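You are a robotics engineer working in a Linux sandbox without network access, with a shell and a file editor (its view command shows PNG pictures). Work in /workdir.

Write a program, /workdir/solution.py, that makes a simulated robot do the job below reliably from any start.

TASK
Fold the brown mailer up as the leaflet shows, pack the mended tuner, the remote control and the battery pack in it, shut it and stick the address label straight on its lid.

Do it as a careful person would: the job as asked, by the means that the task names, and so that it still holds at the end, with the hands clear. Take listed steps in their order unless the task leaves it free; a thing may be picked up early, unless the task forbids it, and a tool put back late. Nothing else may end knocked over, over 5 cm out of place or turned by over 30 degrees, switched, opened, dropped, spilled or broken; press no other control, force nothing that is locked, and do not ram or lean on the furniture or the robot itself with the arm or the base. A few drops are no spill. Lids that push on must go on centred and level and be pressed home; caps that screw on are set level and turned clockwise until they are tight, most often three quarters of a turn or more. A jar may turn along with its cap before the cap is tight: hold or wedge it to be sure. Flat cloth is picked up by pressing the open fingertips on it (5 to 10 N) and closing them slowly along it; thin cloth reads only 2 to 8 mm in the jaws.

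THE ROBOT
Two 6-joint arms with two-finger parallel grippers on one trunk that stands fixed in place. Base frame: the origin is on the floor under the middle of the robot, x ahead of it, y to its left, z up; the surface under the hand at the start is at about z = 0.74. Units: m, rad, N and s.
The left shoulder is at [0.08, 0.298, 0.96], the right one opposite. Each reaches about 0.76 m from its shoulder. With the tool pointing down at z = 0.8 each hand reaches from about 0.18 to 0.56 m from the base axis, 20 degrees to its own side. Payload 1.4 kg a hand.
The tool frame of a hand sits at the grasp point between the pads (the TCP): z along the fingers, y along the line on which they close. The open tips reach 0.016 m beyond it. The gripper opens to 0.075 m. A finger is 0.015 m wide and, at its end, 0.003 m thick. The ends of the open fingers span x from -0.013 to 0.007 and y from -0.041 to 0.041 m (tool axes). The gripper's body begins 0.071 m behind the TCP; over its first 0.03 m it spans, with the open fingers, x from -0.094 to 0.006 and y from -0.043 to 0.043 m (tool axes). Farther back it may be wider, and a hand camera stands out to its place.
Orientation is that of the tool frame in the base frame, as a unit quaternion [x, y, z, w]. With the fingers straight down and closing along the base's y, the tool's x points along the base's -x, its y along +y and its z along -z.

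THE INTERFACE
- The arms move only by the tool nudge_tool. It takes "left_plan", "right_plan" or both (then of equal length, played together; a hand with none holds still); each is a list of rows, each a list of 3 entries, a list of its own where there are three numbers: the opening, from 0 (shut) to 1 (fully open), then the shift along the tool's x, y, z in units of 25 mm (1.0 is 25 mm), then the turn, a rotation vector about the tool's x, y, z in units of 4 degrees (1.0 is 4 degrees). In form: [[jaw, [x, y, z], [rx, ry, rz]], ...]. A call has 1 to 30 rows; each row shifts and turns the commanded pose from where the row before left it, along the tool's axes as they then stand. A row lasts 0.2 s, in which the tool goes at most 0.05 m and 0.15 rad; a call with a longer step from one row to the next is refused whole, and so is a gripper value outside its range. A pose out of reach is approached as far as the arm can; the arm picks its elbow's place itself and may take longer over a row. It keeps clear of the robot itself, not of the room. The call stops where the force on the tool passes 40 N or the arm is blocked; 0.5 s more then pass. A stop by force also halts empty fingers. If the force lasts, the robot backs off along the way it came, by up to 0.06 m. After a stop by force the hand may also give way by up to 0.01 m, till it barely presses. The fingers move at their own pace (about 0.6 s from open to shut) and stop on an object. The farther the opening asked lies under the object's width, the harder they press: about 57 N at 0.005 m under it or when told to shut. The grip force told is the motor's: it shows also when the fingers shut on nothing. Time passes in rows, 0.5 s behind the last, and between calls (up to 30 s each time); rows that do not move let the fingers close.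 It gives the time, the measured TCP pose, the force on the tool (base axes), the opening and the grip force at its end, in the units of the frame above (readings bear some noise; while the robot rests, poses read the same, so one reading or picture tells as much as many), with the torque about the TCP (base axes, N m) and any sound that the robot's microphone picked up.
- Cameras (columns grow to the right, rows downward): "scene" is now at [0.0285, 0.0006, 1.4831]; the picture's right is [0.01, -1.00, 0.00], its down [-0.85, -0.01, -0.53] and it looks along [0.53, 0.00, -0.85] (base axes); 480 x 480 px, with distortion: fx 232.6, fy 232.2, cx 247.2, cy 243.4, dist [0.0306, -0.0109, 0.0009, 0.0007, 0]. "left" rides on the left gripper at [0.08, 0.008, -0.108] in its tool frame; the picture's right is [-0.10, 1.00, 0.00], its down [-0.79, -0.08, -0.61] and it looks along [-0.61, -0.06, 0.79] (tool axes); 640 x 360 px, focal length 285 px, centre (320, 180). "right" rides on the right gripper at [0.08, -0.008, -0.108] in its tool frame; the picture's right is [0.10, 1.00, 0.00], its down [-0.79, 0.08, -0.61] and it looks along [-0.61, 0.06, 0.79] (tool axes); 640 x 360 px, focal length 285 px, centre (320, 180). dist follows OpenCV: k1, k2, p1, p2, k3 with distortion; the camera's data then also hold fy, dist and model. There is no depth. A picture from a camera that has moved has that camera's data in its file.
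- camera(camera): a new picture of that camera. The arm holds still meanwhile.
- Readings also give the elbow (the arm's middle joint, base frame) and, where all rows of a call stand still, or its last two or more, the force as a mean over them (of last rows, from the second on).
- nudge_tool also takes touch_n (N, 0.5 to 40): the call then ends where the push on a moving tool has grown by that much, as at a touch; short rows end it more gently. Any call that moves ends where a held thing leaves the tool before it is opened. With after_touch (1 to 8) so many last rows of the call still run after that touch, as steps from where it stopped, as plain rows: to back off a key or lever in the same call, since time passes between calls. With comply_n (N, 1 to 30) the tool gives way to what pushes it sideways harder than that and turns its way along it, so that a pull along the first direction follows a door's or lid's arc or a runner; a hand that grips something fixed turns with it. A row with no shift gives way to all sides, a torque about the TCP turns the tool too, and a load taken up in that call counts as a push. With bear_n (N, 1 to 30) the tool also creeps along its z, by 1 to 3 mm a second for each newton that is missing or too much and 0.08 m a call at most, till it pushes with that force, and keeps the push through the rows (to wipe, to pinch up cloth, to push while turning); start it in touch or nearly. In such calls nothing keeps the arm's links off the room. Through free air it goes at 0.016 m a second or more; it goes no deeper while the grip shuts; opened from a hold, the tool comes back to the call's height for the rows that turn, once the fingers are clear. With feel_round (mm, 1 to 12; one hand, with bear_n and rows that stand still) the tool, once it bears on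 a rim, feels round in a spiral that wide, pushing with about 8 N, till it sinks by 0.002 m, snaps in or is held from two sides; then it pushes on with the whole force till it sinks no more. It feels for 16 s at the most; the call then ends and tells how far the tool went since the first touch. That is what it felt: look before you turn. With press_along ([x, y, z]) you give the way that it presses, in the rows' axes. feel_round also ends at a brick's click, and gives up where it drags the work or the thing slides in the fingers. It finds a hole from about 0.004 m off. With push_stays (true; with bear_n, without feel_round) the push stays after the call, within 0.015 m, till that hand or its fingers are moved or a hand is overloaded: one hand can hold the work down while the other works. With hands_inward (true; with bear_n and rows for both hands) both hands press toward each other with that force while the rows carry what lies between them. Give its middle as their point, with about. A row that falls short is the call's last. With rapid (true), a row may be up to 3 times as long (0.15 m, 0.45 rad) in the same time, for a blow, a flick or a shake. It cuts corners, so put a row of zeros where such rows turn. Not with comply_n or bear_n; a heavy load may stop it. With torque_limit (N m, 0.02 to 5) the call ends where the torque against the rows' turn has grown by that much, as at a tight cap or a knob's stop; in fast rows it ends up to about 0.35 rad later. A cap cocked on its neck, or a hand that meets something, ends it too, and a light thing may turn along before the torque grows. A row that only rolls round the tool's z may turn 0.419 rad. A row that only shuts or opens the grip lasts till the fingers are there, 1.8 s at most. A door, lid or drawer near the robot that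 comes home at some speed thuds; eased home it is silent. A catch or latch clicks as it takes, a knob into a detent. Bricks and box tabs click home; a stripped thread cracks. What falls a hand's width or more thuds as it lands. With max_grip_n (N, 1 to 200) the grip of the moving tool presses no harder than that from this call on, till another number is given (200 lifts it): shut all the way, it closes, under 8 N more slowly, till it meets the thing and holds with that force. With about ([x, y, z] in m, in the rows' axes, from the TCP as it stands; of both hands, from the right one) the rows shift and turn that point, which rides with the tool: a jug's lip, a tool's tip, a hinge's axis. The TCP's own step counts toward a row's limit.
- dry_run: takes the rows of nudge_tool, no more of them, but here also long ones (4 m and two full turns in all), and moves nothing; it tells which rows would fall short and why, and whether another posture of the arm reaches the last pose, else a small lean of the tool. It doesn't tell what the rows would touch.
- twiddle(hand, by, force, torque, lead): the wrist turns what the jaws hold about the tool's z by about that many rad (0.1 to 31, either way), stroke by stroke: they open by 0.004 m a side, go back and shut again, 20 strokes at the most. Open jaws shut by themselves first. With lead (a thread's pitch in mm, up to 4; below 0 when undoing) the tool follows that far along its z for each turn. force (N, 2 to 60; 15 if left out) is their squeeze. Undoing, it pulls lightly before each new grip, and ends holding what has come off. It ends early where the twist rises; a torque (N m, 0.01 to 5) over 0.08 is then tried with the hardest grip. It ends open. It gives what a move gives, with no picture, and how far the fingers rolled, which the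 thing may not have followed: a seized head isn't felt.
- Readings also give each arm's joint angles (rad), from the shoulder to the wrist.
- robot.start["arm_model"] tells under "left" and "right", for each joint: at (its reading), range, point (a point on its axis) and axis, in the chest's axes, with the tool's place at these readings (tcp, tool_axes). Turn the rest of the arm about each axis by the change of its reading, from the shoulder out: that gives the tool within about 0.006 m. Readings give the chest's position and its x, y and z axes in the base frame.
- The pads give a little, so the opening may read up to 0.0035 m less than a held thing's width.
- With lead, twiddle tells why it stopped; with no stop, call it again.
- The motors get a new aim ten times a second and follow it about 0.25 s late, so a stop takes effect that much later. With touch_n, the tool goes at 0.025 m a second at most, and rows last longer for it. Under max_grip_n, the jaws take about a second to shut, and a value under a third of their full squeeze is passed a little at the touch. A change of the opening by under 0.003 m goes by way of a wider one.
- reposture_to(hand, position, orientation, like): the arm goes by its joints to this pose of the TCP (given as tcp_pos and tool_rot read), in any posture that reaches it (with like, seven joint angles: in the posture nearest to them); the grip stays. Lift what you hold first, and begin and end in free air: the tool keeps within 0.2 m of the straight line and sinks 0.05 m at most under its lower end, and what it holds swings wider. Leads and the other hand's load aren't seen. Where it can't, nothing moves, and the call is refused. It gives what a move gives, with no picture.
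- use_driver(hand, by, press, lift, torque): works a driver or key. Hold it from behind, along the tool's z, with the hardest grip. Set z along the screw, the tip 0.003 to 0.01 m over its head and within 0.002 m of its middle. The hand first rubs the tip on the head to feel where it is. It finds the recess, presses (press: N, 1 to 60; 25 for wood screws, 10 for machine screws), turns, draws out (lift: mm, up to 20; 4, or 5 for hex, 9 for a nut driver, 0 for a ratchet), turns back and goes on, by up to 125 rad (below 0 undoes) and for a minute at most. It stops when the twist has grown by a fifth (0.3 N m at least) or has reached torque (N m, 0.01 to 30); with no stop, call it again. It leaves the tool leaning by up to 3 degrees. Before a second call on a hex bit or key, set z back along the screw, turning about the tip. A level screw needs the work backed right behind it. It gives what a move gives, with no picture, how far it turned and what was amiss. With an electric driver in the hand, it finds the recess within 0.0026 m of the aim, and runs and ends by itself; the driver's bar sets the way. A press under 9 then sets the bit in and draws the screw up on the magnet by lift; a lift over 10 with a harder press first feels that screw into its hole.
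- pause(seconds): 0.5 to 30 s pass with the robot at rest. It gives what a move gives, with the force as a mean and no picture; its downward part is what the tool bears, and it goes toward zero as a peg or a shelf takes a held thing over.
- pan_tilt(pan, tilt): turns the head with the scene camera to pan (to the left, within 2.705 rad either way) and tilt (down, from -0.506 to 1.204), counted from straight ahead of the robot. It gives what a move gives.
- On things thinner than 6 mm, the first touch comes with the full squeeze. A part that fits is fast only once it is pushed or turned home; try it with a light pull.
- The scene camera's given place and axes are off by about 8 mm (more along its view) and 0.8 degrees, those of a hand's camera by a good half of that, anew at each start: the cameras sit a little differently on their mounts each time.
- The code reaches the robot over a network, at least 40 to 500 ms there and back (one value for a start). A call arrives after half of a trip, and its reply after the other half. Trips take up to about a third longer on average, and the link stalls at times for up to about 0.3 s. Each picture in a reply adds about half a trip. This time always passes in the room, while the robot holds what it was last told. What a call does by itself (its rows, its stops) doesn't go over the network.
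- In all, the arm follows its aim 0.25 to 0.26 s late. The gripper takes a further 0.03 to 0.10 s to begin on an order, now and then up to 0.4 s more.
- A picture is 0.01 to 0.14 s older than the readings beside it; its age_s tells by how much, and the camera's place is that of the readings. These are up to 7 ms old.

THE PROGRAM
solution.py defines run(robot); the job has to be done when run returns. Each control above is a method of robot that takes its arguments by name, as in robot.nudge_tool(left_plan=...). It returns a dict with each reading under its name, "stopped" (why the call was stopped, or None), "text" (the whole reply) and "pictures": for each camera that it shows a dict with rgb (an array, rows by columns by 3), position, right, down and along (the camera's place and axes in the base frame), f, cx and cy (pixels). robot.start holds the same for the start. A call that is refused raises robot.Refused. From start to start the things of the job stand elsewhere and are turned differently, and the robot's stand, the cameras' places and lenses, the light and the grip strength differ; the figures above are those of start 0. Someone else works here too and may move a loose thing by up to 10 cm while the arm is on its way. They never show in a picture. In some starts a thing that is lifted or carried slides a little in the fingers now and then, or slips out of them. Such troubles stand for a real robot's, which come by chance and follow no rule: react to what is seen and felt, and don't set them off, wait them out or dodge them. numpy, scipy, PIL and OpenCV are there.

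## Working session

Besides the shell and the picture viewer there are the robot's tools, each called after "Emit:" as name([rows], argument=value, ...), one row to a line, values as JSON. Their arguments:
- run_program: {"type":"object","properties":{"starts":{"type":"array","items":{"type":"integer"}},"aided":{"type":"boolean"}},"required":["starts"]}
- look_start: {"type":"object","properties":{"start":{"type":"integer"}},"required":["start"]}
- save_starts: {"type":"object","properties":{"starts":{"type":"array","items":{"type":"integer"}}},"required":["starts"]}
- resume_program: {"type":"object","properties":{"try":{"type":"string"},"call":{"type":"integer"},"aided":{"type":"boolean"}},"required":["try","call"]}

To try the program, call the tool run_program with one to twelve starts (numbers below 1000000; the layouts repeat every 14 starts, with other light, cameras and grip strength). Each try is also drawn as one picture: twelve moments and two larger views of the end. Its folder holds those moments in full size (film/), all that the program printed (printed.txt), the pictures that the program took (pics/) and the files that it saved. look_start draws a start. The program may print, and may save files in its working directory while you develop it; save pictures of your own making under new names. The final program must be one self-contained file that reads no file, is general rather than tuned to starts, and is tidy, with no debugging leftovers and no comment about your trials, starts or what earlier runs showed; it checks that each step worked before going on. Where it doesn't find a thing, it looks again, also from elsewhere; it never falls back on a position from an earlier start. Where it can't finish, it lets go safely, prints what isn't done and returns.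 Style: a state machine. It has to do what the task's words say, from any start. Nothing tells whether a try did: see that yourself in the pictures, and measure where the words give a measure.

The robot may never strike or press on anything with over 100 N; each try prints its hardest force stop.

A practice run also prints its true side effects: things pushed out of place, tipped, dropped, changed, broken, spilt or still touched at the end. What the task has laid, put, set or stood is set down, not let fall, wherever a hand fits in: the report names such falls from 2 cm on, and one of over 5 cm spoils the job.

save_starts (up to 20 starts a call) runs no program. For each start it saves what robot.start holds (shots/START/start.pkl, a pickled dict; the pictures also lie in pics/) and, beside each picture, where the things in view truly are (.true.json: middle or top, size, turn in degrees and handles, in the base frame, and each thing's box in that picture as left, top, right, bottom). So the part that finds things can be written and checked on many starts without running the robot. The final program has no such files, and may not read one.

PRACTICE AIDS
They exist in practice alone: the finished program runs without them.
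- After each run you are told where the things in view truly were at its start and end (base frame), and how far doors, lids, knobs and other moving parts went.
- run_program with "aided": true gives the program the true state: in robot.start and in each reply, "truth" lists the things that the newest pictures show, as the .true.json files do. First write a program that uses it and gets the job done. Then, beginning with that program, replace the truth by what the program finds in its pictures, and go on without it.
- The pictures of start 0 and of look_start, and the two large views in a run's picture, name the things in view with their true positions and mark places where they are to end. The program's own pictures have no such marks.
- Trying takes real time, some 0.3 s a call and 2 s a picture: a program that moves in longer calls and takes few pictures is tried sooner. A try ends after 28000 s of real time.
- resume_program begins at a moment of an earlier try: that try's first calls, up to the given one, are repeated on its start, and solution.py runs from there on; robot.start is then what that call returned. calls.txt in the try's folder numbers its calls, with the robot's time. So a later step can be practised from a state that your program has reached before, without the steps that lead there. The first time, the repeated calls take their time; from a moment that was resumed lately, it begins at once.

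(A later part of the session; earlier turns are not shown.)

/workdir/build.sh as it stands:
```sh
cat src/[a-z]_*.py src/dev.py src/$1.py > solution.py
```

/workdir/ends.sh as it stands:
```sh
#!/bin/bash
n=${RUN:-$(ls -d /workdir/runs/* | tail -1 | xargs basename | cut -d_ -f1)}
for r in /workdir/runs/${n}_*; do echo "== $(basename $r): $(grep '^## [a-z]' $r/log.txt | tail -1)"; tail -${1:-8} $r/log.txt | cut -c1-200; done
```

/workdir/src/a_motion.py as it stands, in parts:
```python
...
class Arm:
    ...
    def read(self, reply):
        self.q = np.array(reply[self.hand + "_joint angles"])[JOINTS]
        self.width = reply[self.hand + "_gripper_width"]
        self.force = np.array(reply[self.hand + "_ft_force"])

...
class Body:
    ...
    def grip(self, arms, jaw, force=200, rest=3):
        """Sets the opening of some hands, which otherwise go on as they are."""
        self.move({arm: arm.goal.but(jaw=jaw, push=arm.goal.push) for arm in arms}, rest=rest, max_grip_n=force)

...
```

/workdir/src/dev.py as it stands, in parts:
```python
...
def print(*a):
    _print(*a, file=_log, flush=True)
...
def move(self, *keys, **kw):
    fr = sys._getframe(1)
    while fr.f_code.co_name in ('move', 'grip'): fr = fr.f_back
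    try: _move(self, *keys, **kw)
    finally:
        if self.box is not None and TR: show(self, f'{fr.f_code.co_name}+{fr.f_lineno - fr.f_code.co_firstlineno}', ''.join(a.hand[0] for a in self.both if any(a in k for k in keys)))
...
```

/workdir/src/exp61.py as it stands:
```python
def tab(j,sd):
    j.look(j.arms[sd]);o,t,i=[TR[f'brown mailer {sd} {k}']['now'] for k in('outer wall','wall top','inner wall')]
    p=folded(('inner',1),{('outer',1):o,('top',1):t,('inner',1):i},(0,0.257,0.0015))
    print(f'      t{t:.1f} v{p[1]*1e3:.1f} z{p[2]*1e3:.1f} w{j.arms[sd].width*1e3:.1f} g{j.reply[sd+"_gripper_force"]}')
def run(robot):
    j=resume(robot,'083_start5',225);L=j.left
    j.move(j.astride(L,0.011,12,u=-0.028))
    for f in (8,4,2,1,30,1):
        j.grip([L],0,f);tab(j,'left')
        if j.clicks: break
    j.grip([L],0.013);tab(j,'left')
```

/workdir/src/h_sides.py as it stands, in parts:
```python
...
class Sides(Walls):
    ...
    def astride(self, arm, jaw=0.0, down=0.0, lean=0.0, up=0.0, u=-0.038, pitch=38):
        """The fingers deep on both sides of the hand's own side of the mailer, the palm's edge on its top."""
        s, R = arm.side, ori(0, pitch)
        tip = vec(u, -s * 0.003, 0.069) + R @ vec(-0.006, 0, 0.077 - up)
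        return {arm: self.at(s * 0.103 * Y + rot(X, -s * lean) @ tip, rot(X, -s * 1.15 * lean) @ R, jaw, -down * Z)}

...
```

Emit:
resume_program(try="083_start5", call=225, aided=true)

```text
start 5: the program ran to its end; ended at 326 s after 15 calls; force stops 0; side effects: parcel right front ear is still touched; parcel right back ear is still touched; parcel left side is still touched; parcel left inner is still touched; parcel left roll is still touched; picture: runs/085_start5/film.png
truly, at the start (base frame, m): brown mailer middle [0.38, 0.066, 0.742], turned -75.0 degrees; mended tuner middle [0.548, 0.339, 0.749], turned -13.0 degrees; brown mailer inside top [0.384, 0.067, 0.743], turned -75.0 degrees; remote control middle [0.345, 0.345, 0.748], turned -88.0 degrees; battery pack middle [0.688, 0.307, 0.748], turned -116.0 degrees; address label middle [0.344, -0.385, 0.815], turned -93.0 degrees; brown mailer left inner wall middle [0.323, 0.277, 0.742], turned to -0.0 degrees (shut 90.0, open 0.0); brown mailer left wall top middle [0.334, 0.239, 0.742], turned to -0.0 degrees (shut 90.0, open 0.0); brown mailer left outer wall middle [0.344, 0.201, 0.742], turned to 0.1 degrees (shut 90.0, open 0.0); brown mailer left back ear middle [0.443, 0.216, 0.742], turned to 0.0 degrees (shut 90.0, open 0.0); brown mailer right front ear middle [0.318, -0.085, 0.742], turned to 0.0 degrees (shut 90.0, open 0.0); brown mailer front wall middle [0.283, 0.039, 0.741], turned to 0.0 degrees (shut 90.0, open 0.0); brown mailer left front ear middle [0.251, 0.164, 0.741], turned to -0.0 degrees (shut 90.0, open 0.0); brown mailer right outer wall middle [0.417, -0.07, 0.742], turned to 0.0 degrees (shut 90.0, open 0.0); brown mailer left lid wing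 middle [0.542, 0.233, 0.741], turned to 0.0 degrees (shut 90.0, open 0.0); brown mailer right wall top middle [0.427, -0.108, 0.742], turned to -0.0 degrees (shut 90.0, open 0.0)
truly, at the end (base frame, m): brown mailer middle [0.435, -0.036, 0.741], turned -84.0 degrees; mended tuner middle [0.548, 0.339, 0.749], turned -13.0 degrees; brown mailer inside top [0.439, -0.036, 0.743], turned -84.0 degrees; remote control middle [0.345, 0.345, 0.748], turned -88.0 degrees; battery pack middle [0.688, 0.307, 0.748], turned -116.0 degrees; address label middle [0.344, -0.385, 0.815], turned -93.0 degrees; brown mailer left outer wall middle [0.425, 0.066, 0.778], turned to 90.1 degrees (shut 90.0, open 0.0); brown mailer left inner wall middle [0.425, 0.057, 0.781], turned to 104.3 degrees (shut 90.0, open 0.0); brown mailer left front ear middle [0.391, 0.06, 0.776], turned to 89.8 degrees (shut 90.0, open 0.0); brown mailer right front ear middle [0.41, -0.138, 0.776], turned to 92.0 degrees (shut 90.0, open 0.0); brown mailer left wall top middle [0.425, 0.063, 0.816], turned to 70.4 degrees (shut 90.0, open 0.0); brown mailer right outer wall middle [0.448, -0.176, 0.743], turned to 2.4 degrees (shut 90.0, open 0.0); brown mailer right wall top middle [0.452, -0.215, 0.745], turned to 0.1 degrees (shut 90.0, open 0.0); brown mailer front wall middle [0.371, -0.043, 0.778], turned to 91.0 degrees (shut 90.0, open 0.0); brown mailer back wall middle [0.498, -0.03, 0.778], turned to 90.7 degrees (shut 90.0, open 0.0); brown mailer right inner wall middle [0.456, -0.254, 0.746], turned to -0.0 degrees (shut 90.0, open 0.0)
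truly, parts that move: brown mailer left inner wall turns from 90 (shut) to 0 (open) degrees: -0 at the start, -0 to 110.7 on the way, 104.3 at the end; brown mailer left wall top turns from 90 (shut) to 0 (open) degrees: -0 at the start, -0 to 70.4 on the way, 70.4 at the end; brown mailer left outer wall turns from 90 (shut) to 0 (open) degrees: 0.1 at the start, 0.1 to 90.1 on the way, 90.1 at the end; brown mailer left back ear turns from 90 (shut) to 0 (open) degrees: 0 at the start, 0 to 0 on the way, 0 at the end; brown mailer right front ear turns from 90 (shut) to 0 (open) degrees: 0 at the start, 0 to 92 on the way, 92 at the end; brown mailer front wall turns from 90 (shut) to 0 (open) degrees: 0 at the start, 0 to 91.2 on the way, 91 at the end; brown mailer left front ear turns from 90 (shut) to 0 (open) degrees: -0 at the start, -0 to 89.8 on the way, 89.8 at the end; brown mailer right outer wall turns from 90 (shut) to 0 (open) degrees: 0 at the start, 0 to 2.4 on the way, 2.4 at the end
```

```bash
cd /workdir && bash ends.sh 20
```

```text
== 085_start5: 
#226 run+2: (434,-36)y6 F=91 B=91 lfe=90 rfe=92 lo=90 lt=69 li=110 ro=2 | le(-12,-2,6)F(-5,1,25)w11.0
#227 run+4: (434,-36)y6  | le(-12,-1,6)F(-6,3,26)w9.0
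      t69.4 v96.7 z3.8 w9.0 g17.9
#229 run+4: (434,-36)y6  | le(-12,-1,6)F(-5,1,26)w9.0
      t69.4 v96.7 z3.8 w9.0 g17.9
#231 run+4: (434,-36)y6  | le(-12,0,6)F(-5,1,25)w9.0
      t69.4 v96.7 z3.8 w9.0 g17.5
#233 run+4: (434,-36)y6  | le(-12,0,6)F(-5,0,26)w9.3
      t69.3 v96.7 z3.8 w9.3 g5.7
#235 run+4: (434,-36)y6  | le(-12,-1,5)F(-6,2,25)w8.7
      t69.3 v96.7 z3.8 w8.7 g27.3
#237 run+4: (434,-36)y6  | le(-12,-1,5)F(-4,0,25)w9.3
      t69.3 v96.7 z3.8 w9.3 g5.4
#239 run+6: (435,-36)y6 lt=70 li=104 | le(-11,-3,6)F(-4,0,26)w14.2
      t70.4 v89.9 z3.9 w14.2 g15.9
```

```bash
cd /workdir && python3 - <<'E'
s=open('src/exp61.py').read()
s=s[:s.index('    j.move(j.astride')]+'''    j.grip([L],0,1);tab(j,'left')
    def go(tag,key,**k):
        if not j.clicks: print(tag);j.move(key,**k);tab(j,'left')
    go('unload',j.astride(L,0,0,u=-0.028,up=0.006),speed=0.03)
    go('lean out',j.astride(L,0,8,u=-0.028,lean=6),speed=0.03)
    go('lean in',j.astride(L,0,8,u=-0.028,lean=-6),speed=0.03)
    go('up',j.astride(L,0.012,0,u=0,up=0.02),speed=0.03)
    go('mid',j.astride(L,0.012,10,u=0.0,pitch=45),speed=0.03)
    go('mid',j.astride(L,0,10,u=0.0,pitch=45),speed=0.03,rest=4)
    go('hard',j.astride(L,0,24,u=0.0,pitch=50),speed=0.03,rest=4)
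    j.grip([L],0.013);tab(j,'left')
'''
open('src/exp61.py','w').write(s)
E
bash build.sh exp61
```

```text
(no output)
```

Emit:
resume_program(try="083_start5", call=225, aided=true)

```text
start 5: the program ran to its end; ended at 335 s after 19 calls; force stops 0; side effects: parcel right front ear is still touched; parcel right back ear is still touched; parcel left side is still touched; parcel left roll is still touched; picture: runs/086_start5/film.png
truly, at the start (base frame, m): brown mailer middle [0.38, 0.066, 0.742], turned -75.0 degrees; mended tuner middle [0.548, 0.339, 0.749], turned -13.0 degrees; brown mailer inside top [0.384, 0.067, 0.743], turned -75.0 degrees; remote control middle [0.345, 0.345, 0.748], turned -88.0 degrees; battery pack middle [0.688, 0.307, 0.748], turned -116.0 degrees; address label middle [0.344, -0.385, 0.815], turned -93.0 degrees; brown mailer left inner wall middle [0.323, 0.277, 0.742], turned to -0.0 degrees (shut 90.0, open 0.0); brown mailer left wall top middle [0.334, 0.239, 0.742], turned to -0.0 degrees (shut 90.0, open 0.0); brown mailer left outer wall middle [0.344, 0.201, 0.742], turned to 0.1 degrees (shut 90.0, open 0.0); brown mailer left back ear middle [0.443, 0.216, 0.742], turned to 0.0 degrees (shut 90.0, open 0.0); brown mailer right front ear middle [0.318, -0.085, 0.742], turned to 0.0 degrees (shut 90.0, open 0.0); brown mailer front wall middle [0.283, 0.039, 0.741], turned to 0.0 degrees (shut 90.0, open 0.0); brown mailer left front ear middle [0.251, 0.164, 0.741], turned to -0.0 degrees (shut 90.0, open 0.0); brown mailer right outer wall middle [0.417, -0.07, 0.742], turned to 0.0 degrees (shut 90.0, open 0.0); brown mailer left lid wing middle [0.542, 0.233, 0.741], turned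 to 0.0 degrees (shut 90.0, open 0.0); brown mailer right wall top middle [0.427, -0.108, 0.742], turned to -0.0 degrees (shut 90.0, open 0.0)
truly, at the end (base frame, m): brown mailer middle [0.435, -0.035, 0.741], turned -84.0 degrees; mended tuner middle [0.548, 0.339, 0.749], turned -13.0 degrees; brown mailer inside top [0.439, -0.035, 0.743], turned -84.0 degrees; remote control middle [0.345, 0.345, 0.748], turned -88.0 degrees; battery pack middle [0.688, 0.307, 0.748], turned -116.0 degrees; address label middle [0.344, -0.385, 0.815], turned -93.0 degrees; brown mailer left outer wall middle [0.425, 0.068, 0.778], turned to 89.7 degrees (shut 90.0, open 0.0); brown mailer right front ear middle [0.411, -0.137, 0.776], turned to 91.9 degrees (shut 90.0, open 0.0); brown mailer left wall top middle [0.426, 0.064, 0.814], turned to 91.2 degrees (shut 90.0, open 0.0); brown mailer right outer wall middle [0.449, -0.175, 0.743], turned to 2.4 degrees (shut 90.0, open 0.0); brown mailer left front ear middle [0.391, 0.061, 0.776], turned to 89.6 degrees (shut 90.0, open 0.0); brown mailer right wall top middle [0.453, -0.214, 0.745], turned to 0.1 degrees (shut 90.0, open 0.0); brown mailer back wall middle [0.499, -0.029, 0.778], turned to 90.7 degrees (shut 90.0, open 0.0); brown mailer left lid wing middle [0.49, 0.09, 0.877], turned to 0.4 degrees (shut 90.0, open 0.0); brown mailer front wall middle [0.372, -0.041, 0.778], turned to 91.0 degrees (shut 90.0, open 0.0); brown mailer right inner wall middle [0.456, -0.253, 0.746], turned to -0.0 degrees (shut 90.0, open 0.0)
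truly, parts that move: brown mailer left inner wall turns from 90 (shut) to 0 (open) degrees: -0 at the start, -0 to 111.9 on the way, 89.3 at the end; brown mailer left wall top turns from 90 (shut) to 0 (open) degrees: -0 at the start, -0 to 91.2 on the way, 91.2 at the end; brown mailer left outer wall turns from 90 (shut) to 0 (open) degrees: 0.1 at the start, 0.1 to 90 on the way, 89.7 at the end; brown mailer left back ear turns from 90 (shut) to 0 (open) degrees: 0 at the start, 0 to 0 on the way, 0 at the end; brown mailer right front ear turns from 90 (shut) to 0 (open) degrees: 0 at the start, 0 to 92 on the way, 91.9 at the end; brown mailer front wall turns from 90 (shut) to 0 (open) degrees: 0 at the start, 0 to 91.2 on the way, 91 at the end; brown mailer left front ear turns from 90 (shut) to 0 (open) degrees: -0 at the start, -0 to 89.7 on the way, 89.6 at the end; brown mailer right outer wall turns from 90 (shut) to 0 (open) degrees: 0 at the start, 0 to 2.4 on the way, 2.4 at the end
```

```bash
cd /workdir && bash ends.sh 40
```

```text
== 086_start5: 
#226 run+2: (434,-36)y6 F=91 B=91 lfe=90 rfe=92 lo=90 lt=69 li=110 ro=2 | le(-11,-2,6)F(-5,2,21)w11.0
      t69.2 v95.5 z3.8 w11.0 g1.5
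unload
#228 go+1: (434,-36)y6  | le(-6,-2,3)F(2,-2,3)w11.0
      t69.0 v95.2 z3.8 w11.0 g1.4
lean out
#230 go+1: (435,-36)y6  | le(-11,-3,6)F(-3,-5,13)w12.2
      t69.2 v94.9 z3.8 w12.2 g4.9
lean in
#232 go+1: (435,-36)y6  | le(-10,2,5)F(-4,7,19)
      t69.3 v94.8 z3.8 w17.7 g8.0
up
   !! stopped in row 8 (left hand): the held thing left the tool; the commanded pose is now the measured one
#235 go+1: (435,-36)y6 lt=65 li=112 | le(-11,-3,-8)F(1,-5,-4)w12.5
      t65.4 v93.2 z4.3 w12.5 g0.5
mid
#237 go+1: (435,-36)y6 lt=70 li=107 | le(-24,-2,2)F(-9,1,28)w12.2
      t69.9 v93.2 z3.8 w12.2 g0.3
mid
#239 go+1: (435,-36)y6 li=110 | le(-24,0,2)F(-8,2,29)w9.0
      t69.6 v96.7 z3.7 w9.0 g23.7
hard
#241 go+1: (436,-35)y6 lt=79 li=101 | le(-29,1,-3)F(1,-4,26)w8.7
      t79.3 v96.8 z2.7 w8.7 g23.3
   !! heard: click, click
#243 run+12: (435,-35)y6 lt=91 li=89 | le(-23,1,0)F(-3,0,18)w12.8
      t91.1 v96.8 z1.3 w12.8 g0.2
```

```bash
cd /workdir; ls; ls src old; wc -l src/*.py
```

```text
build.sh
clear.py
crop.py
ends.sh
last.sh
lg.sh
lib.py
mock.py
mont.py
old
pics
reach.py
runs
shots
solution.py
src
start0
t_cal.py
t_cal2.py
t_cal3.py
t_cal4.py
t_dry.py
t_rect.py
t_scene.py
v
old:
e_job.py
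exp1.py
exp10.py
exp11.py
exp12.py
exp13.py
exp14.py
exp15.py
exp16.py
exp17.py
exp18.py
exp19.py
exp2.py
exp20.py
exp21.py
exp22.py
exp23.py
exp24.py
exp25.py
exp26.py
exp27.py
exp28.py
exp29.py
exp3.py
exp30.py
exp31.py
exp32.py
exp33.py
exp34.py
exp35.py
exp36.py
exp37.py
exp38.py
exp39.py
exp4.py
exp40.py
exp41.py
exp42.py
exp43.py
exp44.py
exp45.py
exp46.py
exp47.py
exp48.py
exp49.py
exp5.py
exp50.py
exp51.py
exp52.py
exp53.py
exp54.py
exp6.py
exp7.py
exp8.py
exp9.py
f_sides.py
g_lid.py

src:
a_motion.py
b_cam.py
c_blank.py
d_mailer.py
dev.py
e_bench.py
exp60.py
exp61.py
g_walls.py
h_sides.py
kin.py
z_machine.py
  285 src/a_motion.py
   43 src/b_cam.py
  218 src/c_blank.py
   50 src/d_mailer.py
  127 src/dev.py
  126 src/e_bench.py
    2 src/exp60.py
   17 src/exp61.py
  158 src/g_walls.py
  198 src/h_sides.py
   45 src/kin.py
    8 src/z_machine.py
 1277 total
```

```bash
cd /workdir; cat src/a_motion.py
```

```text
import re

import cv2
import numpy as np
from scipy import ndimage
from scipy.optimize import least_squares
from scipy.spatial.transform import Rotation

# ---------------------------------------------------------------- geometry

X, Y, Z = np.eye(3)
HANDS = ("left", "right")
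DOWN = np.diag([-1.0, 1.0, -1.0])
TIP = np.array([0.0, 0.0, 0.016])  # end of the fingers in the tool frame
JAW_MAX = 0.075


def vec(*v):
    return np.array(v, float)


def unit(v):
    return np.asarray(v, float) / np.linalg.norm(v)


def expm(w):
    return cv2.Rodrigues(np.asarray(w, float))[0]


def logm(R):
    return Rotation.from_matrix(R).as_rotvec()


def rot(axis, deg):
    return expm(unit(axis) * np.radians(deg))


def sind(deg):
    return np.sin(np.radians(deg))


def cosd(deg):
    return np.cos(np.radians(deg))


def wrap(deg, period=360.0):
    return (deg + period / 2) % period - period / 2


def ori(yaw=0.0, pitch=0.0, roll=0.0):
    """Fingers down, leaned by pitch toward the heading yaw, then rolled about themselves."""
    return rot(Z, yaw) @ rot(Y, -pitch) @ DOWN @ rot(Z, roll)


def newton_step(misses, x, size=1e-5):
    """One Gauss-Newton step toward the least squares of misses(x)."""
    r = misses(x)
    J = np.array([misses(x + size * e) - r for e in np.eye(len(x))]).T / size
    return x - np.linalg.lstsq(J, r, rcond=None)[0]


class Failed(Exception):
    """A step did not work."""


def require(condition, otherwise):
    if not condition:
        raise Failed(otherwise)


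# ---------------------------------------------------------------- arms

JOINTS = [0, 1, 3, 4, 5, 6]
STIFFNESS = vec(80, 80, 80, 10, 10, 10)  # N m / rad
LAG = vec(0, 0, 0, 0.45, 0.45, 0.45)  # rows by which the wrist follows later than the arm
PLAY = np.radians([0.22, 0.09, 0.0, 0.04, 0.09, 0.08])  # by which a link trails its motor
# An arm's errors: link angles minus motor readings (6), shift of the tool (3), shift and turn of the camera's mount (6).
ERROR_GUESS = np.r_[np.radians([0.0, 0.0, 0.4, 0.0, 0.0, 0.0]), np.zeros(9)]
ERROR_SPREAD = np.r_[np.radians([0.5, 0.5, 0.5, 3.0, 3.0, 3.0]), [0.002] * 3, [0.004] * 3, [0.008] * 3]
MIDDLE_POSTURE = vec(0.0, 0.55, 1.5, 0.9, 1.57, 0.0)
LIMIT_MARGIN = 0.10
MOST_STRAIN = vec(0.098, 0.28)  # m, rad; a hand that trails its aim by much more counts as blocked


class Pose:
    """Where the fingertips are to be, the opening, and the force that they are to exert."""

    def __init__(self, p, R, jaw=0.0, push=(0, 0, 0)):
        self.p, self.R, self.jaw, self.push = np.array(p, float), R, jaw, np.array(push, float)

    def but(self, by=(0, 0, 0), jaw=None, push=(0, 0, 0)):
        return Pose(self.p + by, self.R, self.jaw if jaw is None else jaw, push)

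    def toward(self, other, s):
        return Pose(self.p + s * (other.p - self.p), self.R @ expm(s * logm(self.R.T @ other.R)),
                    self.jaw + s * (other.jaw - self.jaw), self.push + s * (other.push - self.push))


class Arm:
    def __init__(self, start, hand):
        model, chest = start["arm_model"][hand], np.array(start["chest position"])
        self.hand = hand
        self.side = 1 if hand == "left" else -1
        self.q0 = np.array(model["at"])[JOINTS]
        self.limits = np.array(model["range"])[JOINTS] + [LIMIT_MARGIN, -LIMIT_MARGIN]
        self.limits[2, 0] = 0.42  # the elbow stays bent
        self.points = np.array(model["point"])[JOINTS] + chest
        self.axes = np.array([unit(model["axis"][j]) for j in JOINTS])
        self.R0 = Rotation.from_matrix(np.array(model["tool_axes"]).T).as_matrix()
        self.p0 = np.array(model["tcp"]) + chest + self.R0 @ TIP
        self.read(start)
        self.sent = Pose(self.p0 - self.R0 @ TIP, self.R0, self.width)
        self.way = np.zeros(6)
        self.set_errors(ERROR_GUESS)
        self.miss = 0.0
        self.q_goal = self.drawn = self.q.copy()
        self.goal = Pose(*self.true_fk(self.q)[:2], self.width)

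    def read(self, reply):
        self.q = np.array(reply[self.hand + "_joint angles"])[JOINTS]
        self.width = reply[self.hand + "_gripper_width"]
        self.force = np.array(reply[self.hand + "_ft_force"])

    def aim_is_reading(self, reply):
        self.sent = Pose(reply[self.hand + "_tcp_pos"], Rotation.from_quat(reply[self.hand + "_tool_rot"]).as_matrix(), self.sent.jaw)

    def fk(self, q):
        """Fingertip place, tool axes and Jacobian as the robot itself reckons them."""
        R, t = np.eye(3), np.zeros(3)
        points, axes = np.zeros((6, 3)), np.zeros((6, 3))
        for i in range(6):
            points[i], axes[i] = R @ self.points[i] + t, R @ self.axes[i]
            R = R @ expm(self.axes[i] * (q[i] - self.q0[i]))
            t = points[i] - R @ self.points[i]
        p = R @ self.p0 + t
        a, r = axes.T, (p - points).T
        return p, R @ self.R0, np.concatenate([a[[1, 2, 0]] * r[[2, 0, 1]] - a[[2, 0, 1]] * r[[1, 2, 0]], a])

    def set_errors(self, errors):
        self.errors, self.offset, self.mount = errors, errors[:6], errors[9:]
        self.shift = errors[6:9] + self.fk(MIDDLE_POSTURE)[0] - self.fk(MIDDLE_POSTURE + self.offset)[0]

    def true_fk(self, q):
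        p, R, J = self.fk(q + self.offset)
        return p + self.shift, R, J

    def solve(self, p, R, q=None):
        """Joint readings that bring the fingertips to a pose, and by how much they miss it."""
        q = (self.q_goal if q is None else q).copy()
        weight = vec(1, 1, 1, 0.1, 0.1, 0.1)
        for _ in range(60):
            pc, Rc, J = self.true_fk(q)
            e = weight * np.r_[p - pc, logm(R @ Rc.T)]
            J = weight[:, None] * J
            dq = np.linalg.solve(J.T @ J + 2e-5 * np.eye(6), J.T @ e)
            stuck = ((q <= self.limits[:, 0]) & (dq < 0)) | ((q >= self.limits[:, 1]) & (dq > 0))
            if stuck.any():
                J[:, stuck] = 0
                dq = np.linalg.solve(J.T @ J + 2e-5 * np.eye(6), J.T @ e)
            if np.abs(dq).max() < 1e-4:
                break
            q = np.clip(q + dq * min(1.0, 0.3 / np.abs(dq).max()), *self.limits.T)
        return q, np.linalg.norm(e)

    def friction(self, q):
        """How far each joint trails its aim (rad); the shoulder's share grows with its load."""
        shoulder = np.clip(0.0165 + 0.016 * np.sin(q[1]), 0.010, 0.031)
        return vec(0.005, shoulder, 0.0175, 0.015, 0.0125, 0.0125) + PLAY

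    @property
    def now(self):
        return Pose(*self.true_fk(self.q - PLAY * self.way)[:2], self.goal.jaw)

    def aims(self, poses, lead):
        """Aims for a run of poses; each joint's aim leads by its friction and by the push asked for."""
        aims = []
        if not self.goal.push.any():
            self.drawn = self.q - PLAY * self.way
        for pose in poses:
            q, miss = self.solve(pose.p, pose.R)
            self.miss = max(self.miss, miss)
            J = self.fk(q)[2]
            give = J[:3].T @ pose.push / STIFFNESS
            give /= max(1.0, *np.linalg.norm((J @ give).reshape(2, 3), axis=1) / MOST_STRAIN)
            change = q + 0.2 * give - self.drawn
            moving = np.abs(change) > 0.002
            self.way = np.where(moving, np.sign(change), self.way)
            self.drawn = self.drawn + change * moving
            aim = np.clip(q + lead * self.way * self.friction(q) + give + LAG * (q - self.q_goal), *(self.limits + [-0.03, 0.03]).T)
            p, R, _ = self.fk(aim)
            aims.append(Pose(p - R @ TIP, R, pose.jaw))
            self.q_goal, self.goal = q, pose
        return aims

    def row(self, aim):
        shift = self.sent.R.T @ (aim.p - self.sent.p)
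        turn = np.degrees(logm(self.sent.R.T @ aim.R))
        self.sent = aim
        return [float(np.clip(aim.jaw / JAW_MAX, 0, 1)), (shift / 0.025).tolist(), (turn / 4).tolist()]


def between(first, keys, shift, turn, load=np.inf):
    """Fills in steps between keys, each {arm: Pose}, so that none is longer than the bounds."""
    last, steps = dict(first), []
    for key in keys:
        n = 1
        for arm, pose in key.items():
            was = last[arm]
            size = max(np.linalg.norm(pose.p - was.p) / shift, np.linalg.norm(logm(was.R.T @ pose.R)) / turn,
                       np.linalg.norm(pose.push - was.push) / load)
            n = max(n, int(np.ceil(size - 1e-6)))
        steps += [{arm: was.toward(key.get(arm, was), i / n) for arm, was in last.items()} for i in range(1, n + 1)]
        last.update(key)
    return steps


class Body:
    def __init__(self, robot):
        self.robot = robot
        self.arms = {hand: Arm(robot.start, hand) for hand in HANDS}
        self.left, self.right = self.arms["left"], self.arms["right"]
        self.both = (self.left, self.right)
        self.reply = robot.start
        self.clicks = 0

    def other(self, arm):
        return self.right if arm is self.left else self.left

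    def take(self, reply):
        self.reply = reply
        self.clicks += sum(line.count("click") for line in reply["text"].splitlines() if line.startswith("heard"))
        for arm in self.arms.values():
            arm.read(reply)
            if "commanded pose is now the measured one" in reply["text"]:
                arm.aim_is_reading(reply)
        for arm in self.arms.values():
            if arm.hand + " hand out of reach" in reply["text"]:
                self.agree_on_aim(arm)

    def agree_on_aim(self, arm):
        """After a row has fallen short the robot's aim is unknown: it is set to where the hand is."""
        arm.aim_is_reading(self.reply)
        try:
            self.take(self.robot.reposture_to(hand=arm.hand, position=self.reply[arm.hand + "_tcp_pos"],
                                              orientation=self.reply[arm.hand + "_tool_rot"], like=self.reply[arm.hand + "_joint angles"]))
        except self.robot.Refused as refusal:
            print("The hand's aim could not be set:", refusal)

    def move(self, *keys, speed=0.12, rest=1, lead=1.0, **options):
        """Goes through keys, each {arm: Pose}; the arms of one key arrive together."""
        arms = [arm for arm in self.arms.values() if any(arm in key for key in keys)]
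        steps = between({arm: arm.goal for arm in arms}, keys, 0.2 * speed, min(0.1, 0.02 + speed), min(2.5, 40 * speed))
        steps += steps[-1:] * rest
        for i in range(0, len(steps), 26):
            aims = zip(*[arm.aims([step[arm] for step in steps[i:i + 26]], lead) for arm in arms])
            self.play([dict(zip(arms, aim)) for aim in aims], options)

    def catch_up(self, arms, within=0.004):
        """Hands that friction has held back pull harder, till they are level with their goals."""
        for _ in range(3):
            behind = {arm: (arm.goal.p - arm.now.p) * [1, 1, 0] for arm in arms}
            if max(np.linalg.norm(lag) for lag in behind.values()) < within:
                return
            self.move({arm: arm.goal.but(push=arm.goal.push + np.clip(170 * lag, -3, 3)) for arm, lag in behind.items()}, speed=0.03)

    def grip(self, arms, jaw, force=200, rest=3):
        """Sets the opening of some hands, which otherwise go on as they are."""
        self.move({arm: arm.goal.but(jaw=jaw, push=arm.goal.push) for arm in arms}, rest=rest, max_grip_n=force)

    def play(self, aims, options):
        """Sends aims as rows. A stop because the fingers lost touch is passed over; any other one fails the step."""
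        while aims:
            before = {arm: arm.sent for arm in self.arms.values()}
            aims = between({arm: arm.sent for arm in aims[0]}, aims, 0.049, 0.148)
            plans = {arm.hand + "_plan": [arm.row(aim[arm]) for aim in aims[:30]] for arm in aims[0]}
            self.take(self.robot.nudge_tool(**plans, **options))
            stop = re.search(r"stopped in row (\d+).*left the tool", self.reply["text"])
            if stop:
                aims = [{**before, **aim} for aim in aims[int(stop[1]) - 1:]]
            elif self.reply["stopped"]:
                for arm in self.arms.values():
                    arm.q_goal, arm.goal = arm.q.copy(), arm.now
                raise Failed("the arms were stopped: " + str(self.reply["stopped"]))
            else:
                aims = aims[30:]
```

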